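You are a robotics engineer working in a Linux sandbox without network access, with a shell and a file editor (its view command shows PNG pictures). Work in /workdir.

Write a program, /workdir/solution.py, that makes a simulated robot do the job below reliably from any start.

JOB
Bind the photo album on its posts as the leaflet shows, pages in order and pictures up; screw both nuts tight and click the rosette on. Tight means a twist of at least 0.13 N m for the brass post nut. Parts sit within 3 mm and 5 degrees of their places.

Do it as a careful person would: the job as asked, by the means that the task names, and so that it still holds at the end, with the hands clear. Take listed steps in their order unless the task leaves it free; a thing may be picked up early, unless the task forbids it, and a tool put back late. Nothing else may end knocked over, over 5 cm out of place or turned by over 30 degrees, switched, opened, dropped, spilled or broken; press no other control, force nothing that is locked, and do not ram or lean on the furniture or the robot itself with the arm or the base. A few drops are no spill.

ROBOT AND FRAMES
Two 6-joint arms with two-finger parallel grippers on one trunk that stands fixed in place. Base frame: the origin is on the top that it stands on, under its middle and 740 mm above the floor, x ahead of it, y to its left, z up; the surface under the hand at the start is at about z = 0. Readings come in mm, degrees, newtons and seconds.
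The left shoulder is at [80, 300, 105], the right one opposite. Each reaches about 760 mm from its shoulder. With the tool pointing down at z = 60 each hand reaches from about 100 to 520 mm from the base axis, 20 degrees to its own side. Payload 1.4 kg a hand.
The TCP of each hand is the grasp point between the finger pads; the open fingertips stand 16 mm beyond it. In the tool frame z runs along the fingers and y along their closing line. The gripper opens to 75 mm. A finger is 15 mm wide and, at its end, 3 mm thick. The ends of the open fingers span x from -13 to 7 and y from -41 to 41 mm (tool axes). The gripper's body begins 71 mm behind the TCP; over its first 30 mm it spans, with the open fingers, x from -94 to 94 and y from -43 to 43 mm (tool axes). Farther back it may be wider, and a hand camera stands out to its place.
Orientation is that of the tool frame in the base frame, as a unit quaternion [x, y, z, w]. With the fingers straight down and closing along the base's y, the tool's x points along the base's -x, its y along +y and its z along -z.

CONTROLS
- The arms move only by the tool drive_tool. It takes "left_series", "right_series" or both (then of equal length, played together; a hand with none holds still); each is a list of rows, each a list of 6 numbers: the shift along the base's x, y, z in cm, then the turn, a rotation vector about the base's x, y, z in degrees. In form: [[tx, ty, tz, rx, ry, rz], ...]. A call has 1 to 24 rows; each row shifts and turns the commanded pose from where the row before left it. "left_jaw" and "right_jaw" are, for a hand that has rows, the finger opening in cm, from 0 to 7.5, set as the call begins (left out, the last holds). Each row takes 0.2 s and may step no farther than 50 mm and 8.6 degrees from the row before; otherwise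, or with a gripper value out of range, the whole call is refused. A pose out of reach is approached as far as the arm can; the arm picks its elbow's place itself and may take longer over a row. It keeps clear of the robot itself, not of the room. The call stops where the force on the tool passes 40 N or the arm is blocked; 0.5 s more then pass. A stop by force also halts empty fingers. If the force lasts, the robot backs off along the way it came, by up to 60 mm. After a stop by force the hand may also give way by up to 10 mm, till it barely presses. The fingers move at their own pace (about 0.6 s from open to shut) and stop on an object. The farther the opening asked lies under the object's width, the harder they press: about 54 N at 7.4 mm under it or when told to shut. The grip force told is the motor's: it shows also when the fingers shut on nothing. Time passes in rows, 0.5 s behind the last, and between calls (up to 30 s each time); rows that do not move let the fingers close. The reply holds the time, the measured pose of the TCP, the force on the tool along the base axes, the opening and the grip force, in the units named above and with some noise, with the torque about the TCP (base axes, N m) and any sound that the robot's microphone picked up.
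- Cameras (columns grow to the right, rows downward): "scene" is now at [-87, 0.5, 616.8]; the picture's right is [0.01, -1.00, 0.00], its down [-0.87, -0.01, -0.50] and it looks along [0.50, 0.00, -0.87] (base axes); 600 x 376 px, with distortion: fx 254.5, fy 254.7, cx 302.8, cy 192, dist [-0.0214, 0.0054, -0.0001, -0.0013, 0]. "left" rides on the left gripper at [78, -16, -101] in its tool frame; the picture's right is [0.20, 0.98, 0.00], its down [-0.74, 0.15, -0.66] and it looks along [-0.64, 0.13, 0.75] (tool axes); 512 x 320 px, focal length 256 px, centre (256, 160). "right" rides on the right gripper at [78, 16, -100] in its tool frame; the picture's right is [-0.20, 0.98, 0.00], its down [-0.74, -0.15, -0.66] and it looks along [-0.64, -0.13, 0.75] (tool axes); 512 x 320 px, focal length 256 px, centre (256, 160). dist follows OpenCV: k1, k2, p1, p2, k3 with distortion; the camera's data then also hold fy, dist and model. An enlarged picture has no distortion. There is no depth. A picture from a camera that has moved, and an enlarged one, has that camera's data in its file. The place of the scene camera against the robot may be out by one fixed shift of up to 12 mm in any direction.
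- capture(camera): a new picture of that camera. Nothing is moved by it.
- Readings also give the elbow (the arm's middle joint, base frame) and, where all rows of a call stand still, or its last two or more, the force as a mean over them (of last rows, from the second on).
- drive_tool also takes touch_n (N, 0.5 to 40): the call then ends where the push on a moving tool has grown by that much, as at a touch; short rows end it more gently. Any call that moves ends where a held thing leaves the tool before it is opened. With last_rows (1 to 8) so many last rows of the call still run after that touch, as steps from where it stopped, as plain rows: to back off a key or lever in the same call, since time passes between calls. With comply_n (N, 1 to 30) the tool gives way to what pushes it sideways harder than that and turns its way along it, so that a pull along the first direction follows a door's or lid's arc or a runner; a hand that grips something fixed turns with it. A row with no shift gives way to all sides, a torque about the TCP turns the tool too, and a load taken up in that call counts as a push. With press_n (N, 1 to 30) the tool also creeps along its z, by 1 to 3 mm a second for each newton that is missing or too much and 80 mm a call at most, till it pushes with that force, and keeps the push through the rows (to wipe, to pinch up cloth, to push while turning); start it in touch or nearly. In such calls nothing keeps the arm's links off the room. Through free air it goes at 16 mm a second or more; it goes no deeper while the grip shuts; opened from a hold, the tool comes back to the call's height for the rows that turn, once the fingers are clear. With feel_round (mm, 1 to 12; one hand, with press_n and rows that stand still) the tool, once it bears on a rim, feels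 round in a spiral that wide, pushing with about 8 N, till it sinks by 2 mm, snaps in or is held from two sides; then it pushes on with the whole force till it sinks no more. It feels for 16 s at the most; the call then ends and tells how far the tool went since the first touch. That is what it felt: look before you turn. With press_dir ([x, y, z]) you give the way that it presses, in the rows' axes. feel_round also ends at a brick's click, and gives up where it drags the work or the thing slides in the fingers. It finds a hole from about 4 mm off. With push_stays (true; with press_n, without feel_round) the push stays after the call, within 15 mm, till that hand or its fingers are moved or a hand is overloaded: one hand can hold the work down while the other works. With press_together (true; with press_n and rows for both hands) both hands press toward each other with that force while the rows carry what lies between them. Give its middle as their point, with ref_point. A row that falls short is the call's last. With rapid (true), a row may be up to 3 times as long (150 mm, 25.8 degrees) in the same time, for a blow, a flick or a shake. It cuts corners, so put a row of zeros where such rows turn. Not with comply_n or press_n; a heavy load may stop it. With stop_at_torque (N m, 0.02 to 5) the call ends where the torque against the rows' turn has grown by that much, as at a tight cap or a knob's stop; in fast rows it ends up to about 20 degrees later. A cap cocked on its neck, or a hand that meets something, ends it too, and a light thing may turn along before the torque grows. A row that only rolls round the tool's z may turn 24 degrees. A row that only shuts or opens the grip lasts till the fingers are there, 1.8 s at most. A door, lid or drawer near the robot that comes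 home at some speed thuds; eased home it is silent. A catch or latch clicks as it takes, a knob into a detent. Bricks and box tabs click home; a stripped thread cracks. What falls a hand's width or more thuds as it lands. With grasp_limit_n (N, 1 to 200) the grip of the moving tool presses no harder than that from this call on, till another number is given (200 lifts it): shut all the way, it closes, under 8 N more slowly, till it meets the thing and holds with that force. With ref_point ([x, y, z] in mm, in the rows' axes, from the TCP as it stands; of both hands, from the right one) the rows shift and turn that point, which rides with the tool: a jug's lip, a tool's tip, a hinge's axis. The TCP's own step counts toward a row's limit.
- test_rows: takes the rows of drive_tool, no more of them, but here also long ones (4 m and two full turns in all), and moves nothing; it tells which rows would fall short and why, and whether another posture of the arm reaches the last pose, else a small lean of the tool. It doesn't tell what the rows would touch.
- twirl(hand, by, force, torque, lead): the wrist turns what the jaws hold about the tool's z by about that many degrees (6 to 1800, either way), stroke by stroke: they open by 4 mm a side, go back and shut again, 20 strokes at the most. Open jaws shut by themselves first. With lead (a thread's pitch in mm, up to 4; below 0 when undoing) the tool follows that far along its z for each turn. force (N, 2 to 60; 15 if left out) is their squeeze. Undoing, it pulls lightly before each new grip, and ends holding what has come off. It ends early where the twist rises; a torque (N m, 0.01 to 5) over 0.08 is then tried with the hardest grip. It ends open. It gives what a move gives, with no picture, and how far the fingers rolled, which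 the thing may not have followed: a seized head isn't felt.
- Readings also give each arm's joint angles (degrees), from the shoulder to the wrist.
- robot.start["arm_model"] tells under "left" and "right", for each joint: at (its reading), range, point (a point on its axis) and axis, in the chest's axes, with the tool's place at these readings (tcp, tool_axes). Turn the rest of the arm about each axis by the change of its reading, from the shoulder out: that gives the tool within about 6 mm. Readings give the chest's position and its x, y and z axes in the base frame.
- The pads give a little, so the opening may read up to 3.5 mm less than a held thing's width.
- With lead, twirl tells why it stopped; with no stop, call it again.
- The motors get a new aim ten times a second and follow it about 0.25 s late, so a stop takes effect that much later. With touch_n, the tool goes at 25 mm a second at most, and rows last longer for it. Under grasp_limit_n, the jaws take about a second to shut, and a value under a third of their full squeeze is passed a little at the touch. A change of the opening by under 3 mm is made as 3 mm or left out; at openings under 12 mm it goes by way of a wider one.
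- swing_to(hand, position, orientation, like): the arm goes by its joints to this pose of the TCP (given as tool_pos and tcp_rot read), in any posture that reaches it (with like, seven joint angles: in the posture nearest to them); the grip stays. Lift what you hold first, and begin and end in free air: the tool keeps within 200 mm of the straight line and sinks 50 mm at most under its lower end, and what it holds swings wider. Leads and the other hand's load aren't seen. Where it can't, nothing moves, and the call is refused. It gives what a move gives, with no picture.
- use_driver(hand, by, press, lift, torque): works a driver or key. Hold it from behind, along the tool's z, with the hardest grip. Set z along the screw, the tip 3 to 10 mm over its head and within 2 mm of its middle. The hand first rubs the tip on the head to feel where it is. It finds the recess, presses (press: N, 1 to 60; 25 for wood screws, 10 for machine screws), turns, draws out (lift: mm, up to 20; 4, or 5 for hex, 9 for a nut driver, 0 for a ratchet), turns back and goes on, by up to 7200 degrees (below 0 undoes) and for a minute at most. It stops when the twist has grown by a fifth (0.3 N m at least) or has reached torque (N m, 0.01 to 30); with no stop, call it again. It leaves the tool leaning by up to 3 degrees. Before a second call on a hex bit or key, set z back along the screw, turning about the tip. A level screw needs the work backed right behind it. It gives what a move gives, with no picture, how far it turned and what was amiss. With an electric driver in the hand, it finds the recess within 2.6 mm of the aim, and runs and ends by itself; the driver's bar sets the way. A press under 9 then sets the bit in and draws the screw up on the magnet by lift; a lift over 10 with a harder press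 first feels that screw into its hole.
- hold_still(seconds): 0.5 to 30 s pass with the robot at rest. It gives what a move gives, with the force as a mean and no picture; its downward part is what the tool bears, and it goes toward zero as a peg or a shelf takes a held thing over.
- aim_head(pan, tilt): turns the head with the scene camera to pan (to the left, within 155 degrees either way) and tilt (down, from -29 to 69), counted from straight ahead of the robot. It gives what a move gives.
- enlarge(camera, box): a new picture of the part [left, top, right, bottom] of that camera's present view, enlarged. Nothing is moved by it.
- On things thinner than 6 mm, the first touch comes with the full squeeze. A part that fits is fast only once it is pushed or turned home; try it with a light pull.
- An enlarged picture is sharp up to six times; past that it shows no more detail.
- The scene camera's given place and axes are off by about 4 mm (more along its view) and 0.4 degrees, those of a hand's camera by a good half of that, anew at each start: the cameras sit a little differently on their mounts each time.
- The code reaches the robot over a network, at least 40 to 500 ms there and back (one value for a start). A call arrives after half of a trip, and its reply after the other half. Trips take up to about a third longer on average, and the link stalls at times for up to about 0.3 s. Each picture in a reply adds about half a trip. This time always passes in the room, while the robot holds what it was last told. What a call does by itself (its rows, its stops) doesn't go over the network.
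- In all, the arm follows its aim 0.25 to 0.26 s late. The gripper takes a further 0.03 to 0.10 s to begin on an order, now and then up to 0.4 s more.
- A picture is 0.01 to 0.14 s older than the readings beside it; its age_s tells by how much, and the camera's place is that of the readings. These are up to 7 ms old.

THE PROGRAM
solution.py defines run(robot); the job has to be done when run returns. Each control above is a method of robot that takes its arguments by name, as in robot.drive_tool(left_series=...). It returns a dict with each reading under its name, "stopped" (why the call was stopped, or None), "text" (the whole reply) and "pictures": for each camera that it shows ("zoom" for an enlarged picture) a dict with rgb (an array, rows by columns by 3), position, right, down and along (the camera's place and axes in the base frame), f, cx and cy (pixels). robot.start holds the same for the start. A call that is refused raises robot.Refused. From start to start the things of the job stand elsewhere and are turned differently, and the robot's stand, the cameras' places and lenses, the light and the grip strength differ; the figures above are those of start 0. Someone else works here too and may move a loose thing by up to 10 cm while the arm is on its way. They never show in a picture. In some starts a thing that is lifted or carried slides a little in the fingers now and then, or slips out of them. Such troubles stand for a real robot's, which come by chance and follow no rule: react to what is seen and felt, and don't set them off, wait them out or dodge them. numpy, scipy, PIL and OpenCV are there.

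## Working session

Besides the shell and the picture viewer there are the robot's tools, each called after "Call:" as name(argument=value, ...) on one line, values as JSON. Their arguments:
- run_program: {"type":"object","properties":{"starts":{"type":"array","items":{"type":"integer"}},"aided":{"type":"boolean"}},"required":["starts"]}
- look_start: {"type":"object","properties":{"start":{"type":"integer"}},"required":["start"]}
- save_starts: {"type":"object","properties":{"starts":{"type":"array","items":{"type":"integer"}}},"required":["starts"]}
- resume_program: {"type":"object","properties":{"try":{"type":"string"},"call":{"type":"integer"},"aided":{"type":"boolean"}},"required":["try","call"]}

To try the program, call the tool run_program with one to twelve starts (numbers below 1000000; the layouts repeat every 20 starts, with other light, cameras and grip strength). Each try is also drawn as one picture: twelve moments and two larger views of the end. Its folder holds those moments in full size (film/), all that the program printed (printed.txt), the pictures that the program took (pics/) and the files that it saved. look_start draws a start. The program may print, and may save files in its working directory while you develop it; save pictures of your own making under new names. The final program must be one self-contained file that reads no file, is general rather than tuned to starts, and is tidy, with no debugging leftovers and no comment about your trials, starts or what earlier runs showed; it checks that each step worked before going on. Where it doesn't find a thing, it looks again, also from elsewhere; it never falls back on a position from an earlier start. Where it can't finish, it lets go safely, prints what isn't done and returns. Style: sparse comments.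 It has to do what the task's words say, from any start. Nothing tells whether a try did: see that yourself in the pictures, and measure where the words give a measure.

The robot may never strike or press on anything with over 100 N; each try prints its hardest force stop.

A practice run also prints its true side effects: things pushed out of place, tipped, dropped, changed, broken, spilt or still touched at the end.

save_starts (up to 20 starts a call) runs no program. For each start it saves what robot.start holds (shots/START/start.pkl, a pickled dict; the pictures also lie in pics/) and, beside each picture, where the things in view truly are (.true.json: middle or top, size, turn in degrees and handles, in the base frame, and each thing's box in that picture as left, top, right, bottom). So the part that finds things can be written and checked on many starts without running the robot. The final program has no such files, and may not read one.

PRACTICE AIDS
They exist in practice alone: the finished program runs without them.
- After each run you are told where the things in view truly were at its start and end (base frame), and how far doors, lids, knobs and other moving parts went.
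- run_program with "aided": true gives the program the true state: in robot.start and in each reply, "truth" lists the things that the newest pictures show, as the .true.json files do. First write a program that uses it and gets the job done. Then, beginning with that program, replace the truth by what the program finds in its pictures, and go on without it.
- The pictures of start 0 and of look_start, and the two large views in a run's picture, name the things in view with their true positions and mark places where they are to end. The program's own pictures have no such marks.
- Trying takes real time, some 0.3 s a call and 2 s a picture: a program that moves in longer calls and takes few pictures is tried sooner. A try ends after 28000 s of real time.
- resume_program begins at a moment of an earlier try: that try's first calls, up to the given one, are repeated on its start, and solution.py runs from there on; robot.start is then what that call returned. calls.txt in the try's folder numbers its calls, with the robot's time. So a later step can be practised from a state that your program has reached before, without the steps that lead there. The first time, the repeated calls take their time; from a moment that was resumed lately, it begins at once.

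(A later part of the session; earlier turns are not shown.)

```bash
cd /workdir && wc src/* && cat src/1_geom.py src/3_arm.py
```

```text
  101   375  2665 src/1_geom.py
  465  2979 23220 src/2_vision.py
  336  2005 16458 src/3_arm.py
  175  1107  9508 src/4_job.py
  253  1571 13143 src/5_flat.py
  221  1549 12654 src/6_round.py
  235  1423 11710 src/7_fit.py
    6    12   111 src/9_run.py
  125   524  4824 src/dev.py
 1917 11545 94293 total
"""Binds the photo album: threads pages, spacers and cover on the posts, screws both nuts down, clicks the rosette on.

Lengths are in mm, poses are 4 x 4 matrices in the base frame. A flat part's origin is the middle of its
underside, with x toward its holes; a round part's origin is the middle of its underside, with z as its axis.
"""
from functools import lru_cache

import cv2
import numpy as np
from scipy.spatial.transform import Rotation

LEAFLET = ['blue', 'spacer', 'yellow', 'spacer', 'pink', 'spacer', 'green', 'spacer', 'orange', 'spacer', 'cover']
TABLE, MAT, RAILS = 0.0, 9.0, 19.0
POSTS = np.array([[20.0, -50.0], [20.0, 50.0]])
POST_TOP = 56.0
STUD, STUD_HEIGHT = np.array([-7.0, 0.0]), 6.0
FINGERTIP = 16.0
UP = np.array([0.0, 0.0, 1.0])


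class Trouble(Exception):
    pass


def unit(v):
    return v / (np.linalg.norm(v, axis=-1, keepdims=True) + 1e-12)


def turn(vector):
    return cv2.Rodrigues(np.asarray(vector, float))[0]


def turn_of(R):
    return Rotation.from_matrix(R[:3, :3]).as_rotvec()


def pose(p=(0, 0, 0), R=np.eye(3)):
    T = np.eye(4)
    T[:3, :3], T[:3, 3] = R, p
    return T


def spin(x=0.0, y=0.0, z=0.0):
    return pose(R=turn(np.radians([x, y, z])))


def shift(x=0.0, y=0.0, z=0.0):
    return pose((x, y, z))


def inv(T):
    return pose(-T[:3, :3].T @ T[:3, 3], T[:3, :3].T)


def carry(T, points):
    return np.asarray(points, float) @ T[:3, :3].T + T[:3, 3]


def nudge(T, d):
    """Shifts a pose by d[:3] and turns it about its own origin by d[3:], both in base axes."""
    return pose(T[:3, 3] + d[:3], turn(d[3:]) @ T[:3, :3])


def between(A, B):
    return np.r_[B[:3, 3] - A[:3, 3], turn_of(B[:3, :3] @ A[:3, :3].T)]


def apart(A, B):
    d = between(A, B)
    return np.linalg.norm(d[:3]), np.degrees(np.linalg.norm(d[3:]))


def heading(T):
    return np.degrees(np.arctan2(T[1, 0], T[0, 0]))


def lean(T):
    return np.degrees(np.arccos(np.clip(T[2, 2], -1, 1)))


def level(T):
    return shift(*T[:3, 3]) @ spin(z=heading(T))


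def pointing(yaw, tilt=0.0):
    """Tool orientation: fingers down, turned by yaw, then tilted about the closing line (below 0 lowers the camera)."""
    return spin(z=yaw) @ spin(y=180) @ spin(y=tilt)


def spread(mm, degrees):
    """Covariance of a pose from its standard deviations."""
    return np.diag(np.r_[np.ones(3) * mm, np.radians(np.ones(3) * degrees)] ** 2)


def block(xs, ys, zs):
    return np.array([[x, y, z] for x in xs for y in ys for z in zs], float)


def lathe(profile, at=(0, 0), n=32):
    a = np.arange(n) * 2 * np.pi / n
    return np.vstack([np.c_[at[0] + r * np.cos(a), at[1] + r * np.sin(a), np.full(n, z)] for r, z in profile])


JOINTS = [0, 1, 3, 4, 5, 6]
APEX = np.array([[2.0, -39.3, 17.0], [2.0, 39.3, 17.0]])
CAMERA = np.vstack([block((55, 100), (-42, 42), (-85, -135)), block((-10,), (-20, 20), (-110, -150))])
TIP = block((-7, 3.5), (0,), (16.5,))
TUCKED = np.radians([0, -15, 112, 66, 90, 0])
HOVER = 98.0


def hover(T):
    return shift(z=HOVER - T[2, 3]) @ T


def gripper(gap):
    """Convex pieces of a hand, in its tool frame."""
    pieces = []
    for side in (-1, 1):
        h = gap / 2
        knee = np.vstack([block((-30, 5), (h,), (-10,)), block((-28, 3), (h + 9,), (-10,))])
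        tip = block((-7, 4), (h, h + 3), (17,))
        root = np.vstack([block((-60, 8), (h,), (-62,)), block((-60,), (h,), (-37,)), block((-60, 3), (h + 29,), (-62, -48))])
        pieces += [np.vstack([knee, tip]) * [1, side, 1], np.vstack([knee, root]) * [1, side, 1]]
    return pieces + [block((-80, 12), (-50, 50), (-56, -95)), block((-80, -9), (-36, 36), (-95, -190))]


@lru_cache
def skin(gap):
    """Points all over a hand with its camera."""
    t = np.linspace(0, 1, 9)[:, None, None, None]
    pieces = gripper(gap) + [CAMERA, block((-94, 94), (-43, 43), (-71, -101))]
    return np.unique(np.vstack([(piece[:, None] * t + piece * (1 - t)).reshape(-1, 3) for piece in pieces]).round(1), axis=0)


class Arm:
    """One arm, with a model of how its true pose differs from its readings, learnt from its camera.

    The error terms are: joint offsets (6), sag under gravity (6), the place of the arm's foot (6),
    the camera's seat on the hand (6) and the hand's seat on the wrist (3).
    """

    def __init__(self, robot, side):
        self.robot, self.side, self.sign = robot, side, 1 if side == 'left' else -1
        model, chest = robot.start['arm_model'][side], np.array(robot.start['chest position'])
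        self.zero, self.limits = np.radians(model['at'])[JOINTS], np.radians(model['range'])[JOINTS]
        self.pivots, self.axes = np.array(model['point'])[JOINTS] + chest, unit(np.array(model['axis'])[JOINTS])
        self.home = pose(model['tcp'] + chest, Rotation.from_matrix(np.array(model['tool_axes']).T).as_matrix())
        self.errors = np.zeros(27)
        self.doubt = np.diag(np.r_[np.radians([2.5] * 6 + [0, 0.1, 0.1, 0.4, 0.8, 0]), [6, 6, 3], np.radians([0.3] * 3),
                                   [2.0] * 3, np.radians([0.25] * 3), [3.0] * 3] ** 2)
        self.take(robot.start)
        picture = robot.start['pictures'][side]
        self.mount = inv(self.reading) @ picture_pose(picture)
        self.lens = picture['f'], np.array([picture['cx'], picture['cy']]), np.array(picture['rgb'].shape[1::-1])
        self.cast, self.fix, self.views = np.zeros(2), np.eye(4), 0
        self.load = self.source = None

    def take(self, reply):
        side = self.side
        self.reading = pose(reply[side + '_tool_pos'], Rotation.from_quat(reply[side + '_tcp_rot']).as_matrix())
        self.q = np.radians(reply[side + '_joint angles'])[JOINTS]
        self.gap, self.force = reply[side + '_finger_gap'], np.array(reply[side + '_force'])
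        self.twist = reply[side + '_torque'][2]
        return reply

    def chain(self, q):
        T, pivots, axes = np.eye(4), np.zeros((6, 3)), np.zeros((6, 3))
        for i in range(6):
            pivots[i], axes[i] = carry(T, self.pivots[i]), T[:3, :3] @ self.axes[i]
            R = turn(self.axes[i] * (q[i] - self.zero[i]))
            T = T @ pose(self.pivots[i] - R @ self.pivots[i], R)
        return T @ self.home, pivots, axes

    def warp(self, q, errors=None):
        """What has to be put before a read pose to give the true one."""
        errors = self.errors if errors is None else errors
        T, pivots, axes = self.chain(q)
        centres = np.vstack([(pivots[1:4] + pivots[2:5]) / 2, pivots[5], (2 * pivots[5] + T[:3, 3]) / 3])
        weights = np.array([0.015, 0.010, 0.0045, 0.004, 0.009])
        torque = np.array([(np.cross(UP, centres - pivots[i]) @ axes[i] * weights)[max(i - 1, 0):].sum() for i in range(6)])
        bent = self.chain(q + errors[:6] + errors[6:12] * (torque - [0, 8.5, 5.8, 0, 0, 0]))[0]
        foot = shift(*self.pivots[0])
        return nudge(foot, errors[12:18]) @ inv(foot) @ bent @ shift(*errors[24:27]) @ inv(T)

    def seat(self, errors=None):
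        return nudge(self.mount, (self.errors if errors is None else errors)[18:24])

    @property
    def T(self):
        return self.fix @ self.warp(self.q) @ self.reading

    def learn(self, residual, noise):
        """Kalman update of the error terms from a function that gives what a measurement misses by."""
        r = residual(self.errors)
        J = np.array([(r - residual(self.errors + 1e-4 * e)) / 1e-4 for e in np.eye(len(self.errors))]).T
        gain = self.doubt @ J.T @ np.linalg.inv(J @ self.doubt @ J.T + noise)
        self.errors = self.errors + gain @ r
        self.doubt = self.doubt - gain @ J @ self.doubt

    def learn_camera(self, T, cov):
        DBG.log('cam', self.side, 'miss', between(self.warp(self.q) @ self.reading, T @ inv(self.seat())) * [1, 1, 1, 57.3, 57.3, 57.3], 'sd', np.sqrt(np.diag(cov))[:3])  #dbg
        self.learn(lambda e: between(self.warp(self.q, e) @ self.reading @ self.seat(e), T), cov + spread(0.8, 0.2))
        self.fix = T @ inv(self.warp(self.q) @ self.reading @ self.seat())
        self.views += 1

    def learn_fingers(self, views):
        """Finds the open fingertips, which stay put while the background changes, and so the camera's seat."""
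        f, centre, _ = self.lens
        light = cv2.resize(np.mean([v.rgb.mean(2) for v in views], 0), None, fx=4, fy=4, interpolation=cv2.INTER_CUBIC)

        def expected(errors):
            q = carry(inv(self.seat(errors)), APEX)
            return q[:, :2] / q[:, 2:] * f + centre

        tips = []
        for u, v in (expected(np.zeros(27)) * 4).astype(int):
            patch = light[v - 64:v + 80, u - 64:u + 64]
            dark, bright = np.percentile(patch[-30:], 8), np.median(patch[:30])
            count, labels = cv2.connectedComponents((patch < 0.55 * dark + 0.45 * bright).astype(np.uint8))
            rows, columns = np.nonzero(labels == 1 + np.bincount(labels[-1], minlength=count + 1)[1:].argmax())
            if bright < 1.3 * dark or len(rows) < 500 or rows.min() < 4:
                return False
            tips.append([(u - 63.5 + columns[rows < rows.min() + 10].mean()) / 4, (v - 64 + rows.min()) / 4])
        miss = np.array(tips) - expected(np.zeros(27))
        DBG.log('fingers', self.side, miss.ravel())  #dbg
        if np.abs(miss[0] - miss[1]).max() > 7:
            return False
        self.learn(lambda e: (tips - expected(e)).ravel(), np.eye(4) * 0.5 ** 2)
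        return True

    def solve(self, T, seed=None):
        """Joint readings that put the tool truly at T, or None."""
        q = self.facing(T[:3, 3]) if seed is None else seed.copy()
        for _ in range(2):
            goal = inv(self.warp(q)) @ T
            for _ in range(30):
                at, pivots, axes = self.chain(q)
                miss = between(at, goal) * [1, 1, 1, 200, 200, 200]
                if np.abs(miss).max() < 0.01:
                    break
                J = np.vstack([np.cross(axes, at[:3, 3] - pivots).T, 200 * axes.T])
                d = np.linalg.solve(J.T @ J + 20 * np.eye(6), J.T @ miss)
                q = np.clip(q + d * min(1, 0.5 / np.abs(d).max()), self.limits[:, 0] - 0.3, self.limits[:, 1] + 0.3)
            else:
                return None
        return q

    def facing(self, point):
        q = np.radians([0, 15, 100, 60, 90, 0])
        d = point - self.pivots[0]
        q[0] = np.arctan2(d[1], d[0]) * self.axes[0, 2]
        return q

    def room(self, q):
        """Degrees left to the nearest joint limit or to a stretched elbow."""
        if q is None:
            return -90.0
        return np.degrees(min((q - self.limits[:, 0]).min(), (self.limits[:, 1] - q).min(), (q[2] - 0.3) / 2))

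    def within_reach(self, T):
        """The pose, drawn in toward the arm's foot as far as that is needed."""
        inward = unit((self.pivots[0] - T[:3, 3]) * [1, 1, 0])
        for mm in range(0, 100, 8):
            if self.room(self.solve(shift(*inward * mm) @ T)) > 2.5:
                return shift(*inward * mm) @ T
        return T

    def rows(self, poses):
        steps = [between(a, b) for a, b in zip([self.reading] + poses[:-1], poses)]
        return [[float(v) for v in np.r_[d[:3] / 10, np.degrees(d[3:])]] for d in steps]

    def drive(self, rows, jaw=None, **options):
        if jaw is not None:
            options[self.side + '_jaw'] = float(np.clip(jaw, 0, 75)) / 10
            self.load = None
        for i in range(0, len(rows), 24):
            reply = self.take(self.robot.drive_tool(**{self.side + '_series': rows[i:i + 24]}, **options))
            DBG.reply(self, reply)  #dbg
            if self.load and self.gap < 6:
                lost, self.load = self.load, None
                raise Trouble(f'the {lost.kind} part slipped out of the fingers')
            if reply['stopped']:
                break
        return reply

    def rest(self):
        return self.take(self.robot.hold_still(seconds=0.5))

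    def jaw(self, opening, **options):
        return self.drive([[0.0] * 6] * 2, opening, **options)

    def grip(self, thing, width):
        """Shuts the fingers on a part and tells by their opening whether they have it."""
        self.jaw(0, grasp_limit_n=40)
        DBG.log('gripped', thing.kind, self.gap, self.force)  #dbg
        if abs(self.gap + 1 - width) < 4:
            self.load, self.source = thing, self.T
        return self.load is thing

    def release(self):
        self.jaw(self.gap + 16)

    def rise(self):
        if self.T[2, 3] < HOVER - 5:
            self.move(self.within_reach(hover(self.T)))

    def set_down(self, T):
        """Lowers what the fingers hold to a tool pose, or till it touches, and leaves it there."""
        self.move(shift(z=14) @ T, pace=20)
        self.move(shift(z=6) @ T, pace=4)
        self.slide(np.r_[0, 0, T[2, 3] - 1.5 - self.T[2, 3], 0, 0, 0], pace=2, touch_n=10)
        DBG.log('set down', between(T, self.T) * DEG, self.force)  #dbg
        self.release()
        self.rest()
        self.rise()

    def put_back(self):
        self.travel(self.within_reach(hover(self.source)))
        self.set_down(shift(z=1) @ self.source)

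    def follow(self, way, jaw=None, **options):
        """Moves the command through a series of shifts and turns (base axes), each counted from where it stands."""
        back = self.warp(self.q)[:3, :3].T
        steps = np.diff(np.vstack([way, way[-1], way[-1]]), axis=0, prepend=0)
        return self.drive(np.c_[steps[:, :3] @ back.T / 10, np.degrees(steps[:, 3:] @ back.T)].tolist(), jaw, **options)

    def slide(self, d, pace=15.0, jaw=None, **options):
        n = int(max(1, np.ceil(np.linalg.norm(d[:3]) / pace), np.ceil(np.degrees(np.linalg.norm(d[3:])) / 6)))
        return self.follow(np.outer(np.arange(1, n + 1) / n, d), jaw, **options)

    def move(self, T, pace=15.0, jaw=None, within=None, **options):
        """Takes the tool straight to a true pose; with `within`, corrects till it rests that near."""
        for _ in range(1 if within is None else 4):
            goal = inv(self.fix) @ T
            q = self.solve(goal, self.q)
            if q is None:
                raise Trouble('a pose is out of reach')
            d = between(self.reading, inv(self.warp(q)) @ goal)
            n = int(max(1, np.ceil(np.linalg.norm(d[:3]) / pace), np.ceil(np.degrees(np.linalg.norm(d[3:])) / 6)))
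            reply = self.drive(self.rows([nudge(self.reading, d * min(1, (i + 1) / n)) for i in range(n + 1)]), jaw, **options)
            mm, degrees = apart(self.T, T)
            if reply['stopped'] or within is None or (mm < within and degrees < within) or self.force[2] > 12:
                break
        return reply

    def trace(self, poses, jaw=None, catch_up=True, **options):
        """Takes the tool through true poses; without `catch_up` only by their steps, as suits a hand that is held."""
        q, readings = self.q, []
        for T in poses:
            q = self.solve(inv(self.fix) @ T, q)
            if q is None:
                raise Trouble('a pose is out of reach')
            readings.append(inv(self.warp(q)) @ inv(self.fix) @ T)
        rows = np.array(self.rows(readings))
        return self.drive((rows[1:] + catch_up * rows[0] / len(rows[1:])).tolist(), jaw, **options)

    def path(self, q):
        qs = [self.q + (q - self.q) * t for t in np.linspace(0, 1, 200)]
        poses = [self.chain(k)[0] for k in qs]
        cost = np.cumsum([0] + [max(mm / 38, degrees / 7) for mm, degrees in map(apart, poses[:-1], poses[1:])])
        n = int(np.ceil(cost[-1])) + 1
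        marks = np.r_[0.5, np.ones(n - 2), 0.5].cumsum() / (n - 1) if n > 2 else np.arange(1, n + 1) / n
        low = min(poses[0][2, 3], poses[-1][2, 3])
        poses = [self.chain(self.q + (q - self.q) * t)[0] for t in np.interp(marks * cost[-1], cost, np.linspace(0, 1, 200))]
        return [shift(z=max(0, low - T[2, 3])) @ T for T in poses]

    def allows(self, poses):
        """Asks the robot whether the tool gets to the first pose and on through the others without meeting it."""
        qs = [self.solve(T) for T in poses]
        if any(q is None for q in qs):
            return False
        way = self.path(qs[0])
        way = way[::-1][::len(way) // 12 + 1][::-1] + [self.chain(q)[0] for q in qs[1:]]
        try:
            return 'fall short' not in self.robot.test_rows(**{self.side + '_series': self.rows(way)})['text']
        except self.robot.Refused:
            return False

    def sweep(self, q, jaw=None):
        """Takes the joints evenly to these readings."""
        self.fix = np.eye(4)
        for _ in range(3):
            reply = self.drive(self.rows(self.path(q)), jaw)
            if reply['stopped']:
                raise Trouble(f'the {self.side} arm was stopped on its way: {reply["stopped"]}')
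            if apart(self.reading, self.chain(q)[0])[0] < 15 and np.abs(self.q - q).max() < 0.1:
                return
        raise Trouble(f'the {self.side} arm does not get where it should')

    def travel(self, T, jaw=None):
        q = self.solve(T)
        if self.room(q) < 0:
            raise Trouble('a pose is out of reach')
        if self.outward() > 40 and self.outward(q) < 30:
            self.park(20)
        self.sweep(q, jaw)

    def outward(self, q=None):
        return np.degrees((self.q if q is None else q)[0]) * self.axes[0, 2] * self.sign

    def park(self, degrees=20):
        """Folds the arm over its foot, turned outward."""
        q = TUCKED.copy()
        q[0] = np.radians(degrees) * self.axes[0, 2] * self.sign
        if np.abs(self.q - q).max() < 0.05:
            return
        if np.abs(self.q - q)[1:3].max() > 0.3 and degrees > self.outward() + 25:
            self.sweep(np.r_[self.q[0] + (q[0] - self.q[0]) * 0.2, q[1:]])
        self.sweep(q)

    def look(self, points=None, most=4.0):
        """A view from this hand's camera, enlarged on the points if there are any."""
        if points is None:
            picture = self.robot.capture(camera=self.side)['pictures'][self.side]
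        else:
            box = frame(self.T @ self.seat(), *self.lens, points, most)
            picture = self.robot.enlarge(camera=self.side, box=box)['pictures']['zoom']
        self.reading = picture_pose(picture) @ inv(self.mount)
        view = View(picture, Thing('camera', self.T @ self.seat()), self.cast)
        self.mask(view, 2 if points is None else 4)
        return view

    def mask(self, view, margin=4):
        T = self.T
        foreign = np.linalg.norm(view.camera.p - carry(T, self.mount[:3, 3])) > 40
        for piece in gripper(self.gap) + [CAMERA] * int(foreign):
            view.hide(carry(T, piece), margin)

    def aimed(self, point, azimuth, elevation, distance):
        """The tool pose whose camera looks at a point from that side."""
        seat = self.seat()
        x, _, z = seat[:3, 2]
        tilt = np.degrees(np.arcsin(min(1, np.sin(np.radians(elevation)) / np.hypot(x, z))) - np.arctan2(z, -x))
        axis = (pointing(0, tilt) @ seat)[:3, 2]
        T = pointing(azimuth + 180 - np.degrees(np.arctan2(axis[1], axis[0])), tilt)
        return shift(*(point - carry(T @ seat, (0, 0, distance)))) @ T
```

```bash
cd /workdir && cat src/4_job.py src/5_flat.py
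```

```text
LYING = spread((8, 8, 0.05), (0.02, 0.02, 6))
BOARD = ((-154, 208), (-282, 282))


def around(thing, margin):
    points = thing.points()
    return block(*zip(points.min(0) - margin, points.max(0) + margin))


class Job:
    def __init__(self, robot):
        self.robot, self.head = robot, Head(robot)
        self.arms = [Arm(robot, 'left'), Arm(robot, 'right')]
        self.loose, self.stack, self.rounds, self.fitted = [], [], [], []
        self.back = self.posts = self.board = self.fixtures = None
        self.hold = self.eye = self.placer = None
        self.disturbed, self.done = False, 0

    def other(self, arm):
        return self.arms[1 - self.arms.index(arm)]

    def landmarks(self):
        return self.loose + [self.stack[-1] if self.stack else self.back, self.posts]

    def inside_mat(self, point):
        """How far inside the mat's edge a point lies."""
        x, y, _ = carry(inv(self.board), point)
        return min(x - BOARD[0][0], BOARD[0][1] - x, y - BOARD[1][0], BOARD[1][1] - y)

    def heights(self, *without):
        """A plan of how high things stand on and round the board, in cells of 2 mm, each thing with a margin."""
        things = [t for t in self.loose + self.stack + self.rounds + self.fitted + [self.posts] if t not in without]
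        plan = np.zeros((500, 700), np.float32)
        for points in sorted(self.fixtures + [carry(t.T, p) for t in things for _, p in t.shapes], key=lambda p: p[:, 2].max()):
            hull = cv2.convexHull(self.cells(points)[:, ::-1].copy())
            cv2.fillConvexPoly(plan, hull, points[:, 2].max())
            cv2.polylines(plan, [hull], True, points[:, 2].max(), 2)
        x, y = np.mgrid[-500:500:2, -700:700:2]
        leaflet, neighbours = 1.6 * (x - BOARD[0][1]) + 5, 45.0 * (np.abs(y) > BOARD[1][1] + 30)
        return np.maximum(plan, np.maximum(leaflet, neighbours))

    def cells(self, points):
        return np.clip(carry(inv(self.board), points)[:, :2] / 2 + (250, 350), 0, (499, 699)).round().astype(np.int32)

    def clearance(self, plan, T, hand):
        """By how much the points of a hand stay over the plan; its body is given more room than its fingers."""
        points = carry(T, hand)
        return (points[:, 2] - plan[tuple(self.cells(points).T)] - 3 * (hand[:, 2] < -20)).min()

    def confirm(self, thing, views, play=spread((8, 8, 8), (0.5, 0.5, 6))):
        """Fits a rough find in an enlarged scene picture and tells whether it is what it seemed."""
        view = next((v for v in views if v.sees(around(thing, 6)).all()), None)
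        if view is None:
            view = self.head.look(around(thing, 12))
            views.append(view)
        fit = Fit([view], [thing], {thing: play}, (6, 3, 1.5, 1))
        DBG.log('confirm', thing.kind, thing.p, heading(thing.T), fit.count(), fit.edges[0].holes)  #dbg
        return fit.holds(share=0.55) and (thing.kind == 'back' or max(fit.edges[0].holes, default=0) > 0.4)

    def survey(self):
        """Finds the album and the flat parts, and corrects the scene camera by their known sizes."""
        for arm in self.arms:
            arm.park(80)
        for pan in (12, 35, -15):
            self.head.aim(pan, 55)
            xs, ys = (150, 560), (-330 + 8 * (pan - 12), 600 + 8 * (pan - 12))
            wide = self.head.look(block(xs, ys, (MAT,)))
            self.head.cast[:] = colour_cast(wide, xs, ys)
            views, self.loose = [], []
            self.back = next((t for t in spot_flat(wide, 'back', xs, ys, MAT, 4) if self.has_posts(t, views)), None)
            if self.back is None:
                continue
            xs, ys = self.back.p[0] + np.array([-220, 200]), self.back.p[1] + np.array([-300, 300])
            wide = self.head.look(block(xs, ys, (MAT,)))
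            for kind in sorted(set(LEAFLET)):
                for thing in spot_flat(wide, kind, xs, ys, RAILS, LEAFLET.count(kind) + 3):
                    wanted = sum(t.kind == kind for t in self.loose) < LEAFLET.count(kind)
                    if wanted and np.linalg.norm(thing.p - self.back.p) > 40 and self.confirm(thing, views):
                        self.loose.append(thing)
            if len(self.loose) >= 6:
                break
        else:
            raise Trouble('the album and its parts were not found')
        things = self.loose + [self.back]
        for thing in things:
            eye, z = self.head.camera.p, MAT if thing is self.back else RAILS
            thing.T = shift(*(eye + (thing.p - eye) * (z - eye[2]) / (thing.p[2] - eye[2]))) @ spin(z=heading(thing.T))
        was = self.head.camera.T  #dbg
        Fit(views, things, {self.head.camera: spread((0.1, 0.1, 10), (0.5, 0.5, 0.01)), **{t: LYING for t in things}}, (3, 2, 1, 1))
        self.posts = Thing('posts', self.back.T.copy())
        Fit(views, [self.posts], {self.posts: spread((2, 2, 0.01), (0.01, 0.01, 1))}, (2, 1, 1))
        self.board = shift(z=-self.back.p[2]) @ level(self.back.T)
        self.fixtures = [carry(self.board, block(*BOARD, (MAT,))), carry(self.board, block((-37, 37), (-84, 84), (RAILS,)))]
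        for thing in self.loose:
            w = max(15, half_width(thing.kind) - 3)
            self.fixtures += [carry(thing.T, block((-w, w), (y - 4, y + 4), (0,))) for y in (-44, 44)]
        DBG.log('head', between(was, self.head.camera.T) * [1, 1, 1, 57.3, 57.3, 57.3], 'cast', self.head.cast)  #dbg
        for t in things + [self.posts]: DBG.log(t.kind, t.p, heading(t.T))  #dbg

    def review(self):
        """Checks that the loose flat parts still lie where they did, and looks for those that are missing."""
        wanted = LEAFLET[len(self.stack):]
        xs, ys = self.back.p[0] + np.array([-260, 210]), self.back.p[1] + np.array([-340, 340])
        for degrees in (80, 20):
            for arm in self.arms:
                arm.park(degrees)
            views = []
            self.loose = [t for t in self.loose if not t.astray and self.confirm(t, views, spread((1, 1, 0.05), (0.02, 0.02, 1)))]
            wide = self.head.look(block(xs, ys, (MAT,)))
            for kind in sorted(set(wanted)):
                for thing in (t for z in (RAILS, MAT + 40) for t in spot_flat(wide, kind, xs, ys, z, 8)):
                    same = [t for t in self.loose if t.kind == kind]
                    if len(same) >= wanted.count(kind):
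                        break
                    if self.confirm(thing, views, spread((10, 10, 15), (8, 8, 6))):
                        if all(np.linalg.norm((thing.p - t.p)[:2]) > 8 for t in same + [t for t in self.stack + [self.back] if HUES[t.kind] == HUES[kind]]):
                            thing.astray = True
                            self.loose.append(thing)
                            DBG.log('astray', kind, thing.p, heading(thing.T), lean(thing.T), DBG.truth(self.robot, kind))  #dbg
            if len(self.loose) == len(wanted):
                return

    def has_posts(self, back, views):
        if not self.confirm(back, views):
            return False
        view = self.head.look(around(Thing('posts', back.T), 25))
        for T in (back.T, back.T @ spin(z=180)):
            posts = Thing('posts', T.copy())
            fit = Fit([view], [posts], {posts: spread((3, 3, 1), (0.1, 0.1, 1))}, (4, 2, 1))
            DBG.log('posts', posts.p, fit.count())  #dbg
            if fit.holds(hits=14, share=0.5):
                back.T = T
                views.append(view)
                return True
        return False

    def locate(self, arm, view, without=None):
        """Finds the true pose of a hand's camera from the things in its view, and lets the arm learn from it."""
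        things = [t for t in self.landmarks() if t is not without]
        camera, guess = view.camera, view.camera.T
        for search in ([9] if arm.views == 0 else [0, 4]):
            camera.T = guess
            if search:
                swing_camera(view, things, search)
            rough = search or arm.views < 4
            fit = Fit([view], things, {camera: spread(10, 3) if rough else spread(2, 0.5)}, (10, 6, 3, 1.5, 1) if rough else (4, 2, 1, 1))
            DBG.log('locate', arm.side, search, fit.count())  #dbg
            if fit.holds(hits=100, share=0.45):
                arm.learn_camera(camera.T, fit.covariance(camera))
                return True
        camera.T = guess
        return False

    def calibrate(self, arm):
        self.other(arm).park()
        views = []
        for x, y, yaw, tilt in ((0, 150, 90, -10), (-20, 90, 50, 0), (-60, 200, 10, -20), (10, 130, 105, 5), (-90, 100, 60, -30), (40, 160, 90, -25)):
            y = arm.sign * np.clip(arm.sign * self.back.p[1] + y, 10, 400)
            T = shift(self.back.p[0] + x, y, 135) @ pointing(-arm.sign * yaw, tilt)
            for _ in range(4):
                if arm.room(arm.solve(T)) > 3:
                    arm.travel(T, 75)
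                    view = arm.look()
                    if not views:
                        arm.cast[:] = colour_cast(view, self.back.p[0] + np.array([-150, 180]), self.back.p[1] + np.array([-270, 270]))
                    self.locate(arm, view)
                    views.append(view)
                    break
                T = shift(-25, 0, -5) @ T
        if arm.views < 2:
            raise Trouble(f'the {arm.side} hand camera does not recognise the board')
        arm.learn_fingers(views)
        DBG.log('errors', arm.side, np.degrees(arm.errors[:6]), arm.errors[12:15], arm.errors[18:21], arm.errors[24:], 'cast', arm.cast)  #dbg


class Stacker(Job):
    """Threads the flat parts on the posts. The scene camera and the idle hand's camera guide each one in."""

    def seat_height(self):
        return thickness('back') + sum(thickness(t.kind) for t in self.stack)

    def place(self, kind, z):
        """The pose of a part with its holes on the posts, its underside z above that of the back cover."""
        return self.posts.T @ shift(20.0 * (kind == 'spacer'), 0, z)

    def grip_across(self, thing, plan, yaw, tilt, offset):
        """A grip across a flat part's width that goes as deep as its surroundings allow: cost, pose on it, opening."""
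        tip, choices = carry(pointing(yaw, tilt), TIP), []
        G = shift(0, offset - tip[:, 1].mean(), -4 - tip[:, 2].min()) @ pointing(yaw, tilt)
        for spare in (20, 10):
            opening = min(75, 2 * half_width(thing.kind) + spare)
            rise = max(0, 0.5 - self.clearance(plan, thing.T @ G, skin(opening)))
            cost = rise / 2 + 3 * max(0, rise - 5) + 20 / spare + abs(tilt) * (0.1 if tilt < 0 else 0.3) + abs(offset) * 0.2
            choices.append((cost, shift(z=min(rise, 5)) @ G, opening))
        return min(choices, key=lambda c: c[0])

    def plan_flat(self, thing):
        """The best grip with which an arm can both take a flat part and thread it, as (arm, pose on it, opening)."""
        album = [self.place(thing.kind, z) for z in (POST_TOP + 16, self.seat_height() + 6)]
        plan, choices = self.heights(thing), []
        for yaw, tilt, offset in block((90, -90), (0, -10, -20, -28, 10, 20), (0, -12, 12, -22, 22)):
            cost, G, opening = self.grip_across(thing, plan, yaw, tilt, offset)
            for arm in self.arms:
                room, q = 9.0, None
                if choices and cost + 2 * (yaw * arm.sign > 0) > min(c[0] for c in choices) + 11:
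                    continue
                for T in [thing.T, shift(z=24) @ thing.T] + album:
                    if room >= 1:
                        q = arm.solve(T @ G, q)
                        room = min(room, arm.room(q))
                if room >= 1:
                    choices.append((cost + 2 * (yaw * arm.sign > 0) - room - 0.005 * arm.sign * thing.p[1], arm, G, opening))
        if not choices:
            raise Trouble(f'the {thing.kind} part cannot be gripped where it lies')
        best = min(choices, key=lambda c: c[0])
        DBG.log('grips', thing.kind, best[1].side, best[0], best[2][:3, 3], heading(best[2]), 180 - lean(best[2]), best[3])  #dbg
        return best[1:]

    def lookout(self, arm):
        """A pose from which an arm's camera has the posts in sight from its own side."""
        middle = carry(self.posts.T, (20, 0, POST_TOP - 10))
        for azimuth, elevation, distance in ((110, 25, 400), (120, 23, 400), (125, 22, 380), (125, 22, 350), (135, 21, 350), (130, 21, 320)):
            T = arm.aimed(middle, arm.sign * azimuth, elevation, distance)
            if arm.room(arm.solve(T)) > 3:
                return T
        raise Trouble(f'the {arm.side} hand cannot watch the posts')

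    def watch(self, arm):
        T = self.lookout(arm)
        if apart(arm.T, T)[0] > 20:
            arm.travel(T, 75)
            arm.rest()
            self.locate(arm, arm.look())
            self.eye = Thing('camera', arm.T @ arm.seat())

    def make_way(self, arm, point):
        """Keeps the idle arm clear of work at a point: at its lookout if that is far enough, else folded away."""
        if np.linalg.norm((self.lookout(arm)[:3, 3] - point)[:2]) > 300:
            self.watch(arm)
        else:
            arm.park()

    def stereo(self, holder, points):
        watcher = self.other(holder)
        views = [self.head.look(points), watcher.look(points, 6)]
        views[1].camera = self.eye
        for view in views:
            holder.mask(view)
        return views

    def sight_posts(self, holder):
        """Ties the watching camera to the scene camera by what both see of the album."""
        watcher = self.other(holder)
        self.eye = Thing('camera', watcher.T @ watcher.seat())
        top = self.stack[-1] if self.stack else self.back
        views = self.stereo(holder, carry(self.posts.T, block((-32, 32), (-80, 80), (top.p[2] - MAT, POST_TOP + 10))))
        for view in views:
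            for nut in self.fitted:
                view.hide(nut.points(), 2)
        Fit(views, [top, self.posts], {self.eye: spread(3, 0.3), top: spread((1, 1, 1), 0.3), self.posts: spread((1, 1, 0.005), (0.005, 0.005, 0.5))}, (4, 2))
        fit = Fit(views, [top, self.posts], {self.eye: spread(2, 0.1), top: spread(2, 1), self.posts: spread((1, 1, 0.005), (0.005, 0.005, 0.5))}, (1.5, 1, 1))
        DBG.log('posts', self.posts.p, heading(self.posts.T), [fit.count(self.posts, v) for v in views], 'top', between(self.place(top.kind, 0), top.T) * DEG, [fit.count(top, v) for v in views])  #dbg
        if not all(fit.holds(top, view, 80, 0.4) if top.kind == 'cover' else fit.holds(self.posts, view, 12, 0.4) for view in views):
            raise Trouble('the posts are not in sight')

    def refind(self, arm, thing):
        """Measures a loose flat part with the hand's camera, and with the scene camera too if it is off its rails."""
        views, play = [arm.look()], spread((3, 3, 1), (0.3, 0.3, 2))
        self.locate(arm, views[0], thing)
        if thing.astray:
            views, play = views + [self.head.look(around(thing, 12))], spread(5, 5)
            arm.mask(views[1])
        was = thing.T  #dbg
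        fit = Fit(views, [thing], {thing: play}, (6, 3, 1.5, 1))
        DBG.log('refind', thing.kind, between(was, thing.T) * DEG, fit.count(thing, views[0]), fit.edges[0].holes)  #dbg
        if not fit.holds(thing, views[0], 50, 0.5):
            raise Trouble(f'the {thing.kind} part has moved')

    def pick(self, kind):
        known = [t for t in self.loose if t.kind == kind]
        if not known:
            raise Trouble(f'no {kind} part is to be seen')
        thing = min(known, key=lambda t: (not t.astray, t.p[0]))
        for _ in range(1 + thing.astray):
            arm, G, opening = self.plan_flat(thing)
            high = arm.within_reach(shift(z=max(20, MAT + POST_TOP + 16 - thing.p[2])) @ thing.T @ G)
            self.make_way(self.other(arm), thing.p)
            arm.travel(high, opening)
            self.refind(arm, thing)
        arm.move(shift(z=18) @ thing.T @ G)
        self.refind(arm, thing)
        arm.move(thing.T @ G, pace=8, within=1.2)
        DBG.log('at grip', between(thing.T @ G, arm.T) * DEG, arm.force)  #dbg
        if not arm.grip(thing, 2 * half_width(kind)):
            arm.jaw(opening)
            raise Trouble(f'the grip missed the {kind} part')
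        self.loose.remove(thing)
        self.hold = inv(arm.T) @ thing.T
        arm.slide(np.r_[0, 0, 20, 0, 0, 0], pace=10)
        arm.move(high, pace=20)
        return arm

    def in_hand(self, arm, thing):
        view = arm.look()
        thing.T = arm.T @ self.hold
        fit = Fit([view], [thing], {thing: spread(3, 3)}, (6, 3, 1.5, 1))
        DBG.log('in hand', between(arm.T @ self.hold, thing.T) * DEG, fit.count(), arm.gap)  #dbg
        if not fit.holds(hits=40, share=0.45):
            raise Trouble(f'the {thing.kind} part is askew in the fingers')
        self.hold = inv(arm.T) @ thing.T

    def track(self, arm, thing, rough=False):
        """Measures the held part with both watching cameras."""
        for _ in range(3):
            thing.T = arm.T @ self.hold
            views = self.stereo(arm, around(thing, 8))
            fit = Fit(views, [thing], {thing: spread(3, 2)}, (5, 2.5, 1.2, 1) if rough else (2.5, 1.2, 1))
            DBG.log('   track', between(arm.T @ self.hold, thing.T) * DEG, [fit.count(thing, v) for v in views], 'sd', np.sqrt(np.diag(fit.covariance(thing))) * DEG)  #dbg
            if all(fit.holds(thing, view, 30, 0.4) for view in views):
                self.hold = inv(arm.T) @ thing.T
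                return True
            arm.rest()
            rough = True
        return False

    def misses(self, thing):
        """Each hole's place against its post's tip."""
        local = carry(inv(self.posts.T) @ thing.T, np.c_[holes(thing.kind), np.zeros(2)])
        return local - np.c_[POSTS, [POST_TOP] * 2]

    def step(self, arm, thing, goal):
        return between(arm.T, goal @ inv(thing.T) @ arm.T)

    def engage(self, arm, thing):
        """Lines the holes up just over the tips and lowers the part in short, measured steps."""
        landings = 0
        for i in range(18):
            if not self.track(arm, thing, i == 0):
                break
            miss = self.misses(thing)
            off, z = np.linalg.norm(miss[:, :2], axis=1), miss[:, 2]
            DBG.log('miss', miss.ravel(), lean(thing.T), arm.force)  #dbg
            if z.max() < -3.5:
                return
            if off.max() < (1.0 + 0.03 * i if z.max() > -1 else 1.3) and z.max() < 4.5 and np.ptp(z) < 3:
                height, gain = min(z.mean(), 1) - 4.5, 0.6
            else:
                landings += z.min() < 0
                height, gain = 2.0, 1.0 if off.max() > 2 else 0.8
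            if landings > 2:
                break
            d = self.step(arm, thing, self.place(thing.kind, POST_TOP + height))
            arm.slide(d * [gain, gain, 1, 1, 1, gain], pace=3 if abs(d[2]) < 8 else 6)
        raise Trouble(f'the {thing.kind} part does not go on the posts')

    def lower(self, arm, thing):
        """Takes a threaded part down the posts till the fingertips are just over the stack."""
        tips = carry(inv(self.posts.T) @ arm.T, TIP)[:, 2].min() - carry(inv(self.posts.T), thing.p)[2]
        z = self.seat_height() + 4 * (thing.kind == 'spacer') + 2 - min(tips, 0)
        for _ in range(6):
            height = POST_TOP + self.misses(thing)[:, 2].mean()
            if height < z + 2 or arm.force[2] > 20:
                break
            d = self.step(arm, thing, self.place(thing.kind, max(z, height - 15)))
            arm.slide(d * [0.8, 0.8, 1, 0.7, 0.7, 0.5], pace=5)
            if not self.track(arm, thing, True):
                break
            DBG.log('low', z - POST_TOP, self.misses(thing).ravel(), lean(thing.T), arm.force)  #dbg

    def beside(self, arm, T):
        return arm.within_reach(shift(0, 150 * arm.sign, self.posts.p[2] + POST_TOP + 35 - T[2, 3]) @ T)

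    def thread(self, arm, thing):
        ready = self.place(thing.kind, POST_TOP + 16)
        arm.move(self.beside(arm, ready @ inv(self.hold)), pace=30)
        self.watch(self.other(arm))
        self.in_hand(arm, thing)
        self.sight_posts(arm)
        arm.move(ready @ inv(self.hold), pace=25)
        self.engage(arm, thing)
        self.lower(arm, thing)
        arm.release()
        arm.move(shift(z=self.posts.p[2] + POST_TOP + 18 - thing.p[2]) @ arm.T)

    def hanging(self, arm, kind):
        """The next part as both watching cameras see it on the posts, or None."""
        views = self.stereo(arm, carry(self.posts.T, block((-32, 32), (-80, 80), (0, POST_TOP + 10))))
        for z in np.arange(self.seat_height(), POST_TOP, 6):
            thing = Thing(kind, self.place(kind, z))
            fit = Fit(views, [thing], {thing: spread((1, 1, 3), (2, 4, 0.5))}, (4, 2, 1))
            DBG.log('hanging', z - self.seat_height(), between(self.place(kind, self.seat_height()), thing.T) * DEG, [fit.count(thing, v) for v in views])  #dbg
            if fit.holds(thing, views[0], 50, 0.4) and fit.holds(hits=110, share=0.45) and np.abs(self.misses(thing)[:, :2]).max() < 3:
                return thing
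        return None

    def seated(self, arm, kind):
        """Tells whether the next part is on the stack; one that has caught on the posts is pushed down first."""
        for _ in range(3):
            arm.travel(self.beside(arm, self.posts.T @ pointing(-90 * arm.sign)), 75)
            self.watch(self.other(arm))
            thing = self.hanging(arm, kind)
            if thing is None:
                return False
            heights = self.misses(thing)[:, 2] + POST_TOP - self.seat_height()
            if heights.max() < 4:
                thing.T = self.place(kind, self.seat_height())
                self.stack.append(thing)
                return True
            y = -20 if heights[0] > heights[1] else 20
            T = self.posts.T @ shift(20, y, self.seat_height() + thickness(kind) + FINGERTIP + 2) @ pointing(-90 * arm.sign, -15)
            arm.travel(arm.within_reach(hover(T)), 0)
            arm.move(shift(z=heights.max() + 4) @ T)
            arm.move(T, pace=5, touch_n=12)
            arm.rise()
        raise Trouble(f'the {kind} part sticks on the posts')

    def add(self, kind):
        arm = next((arm for arm in self.arms if arm.load), None)
        if arm is None and self.disturbed:
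            if self.placer and self.seated(self.placer, kind):
                return
            self.review()
        self.placer = arm = arm or self.pick(kind)
        self.thread(arm, arm.load)
        if not self.seated(arm, kind):
            raise Trouble(f'the {kind} part is not on the posts')
```

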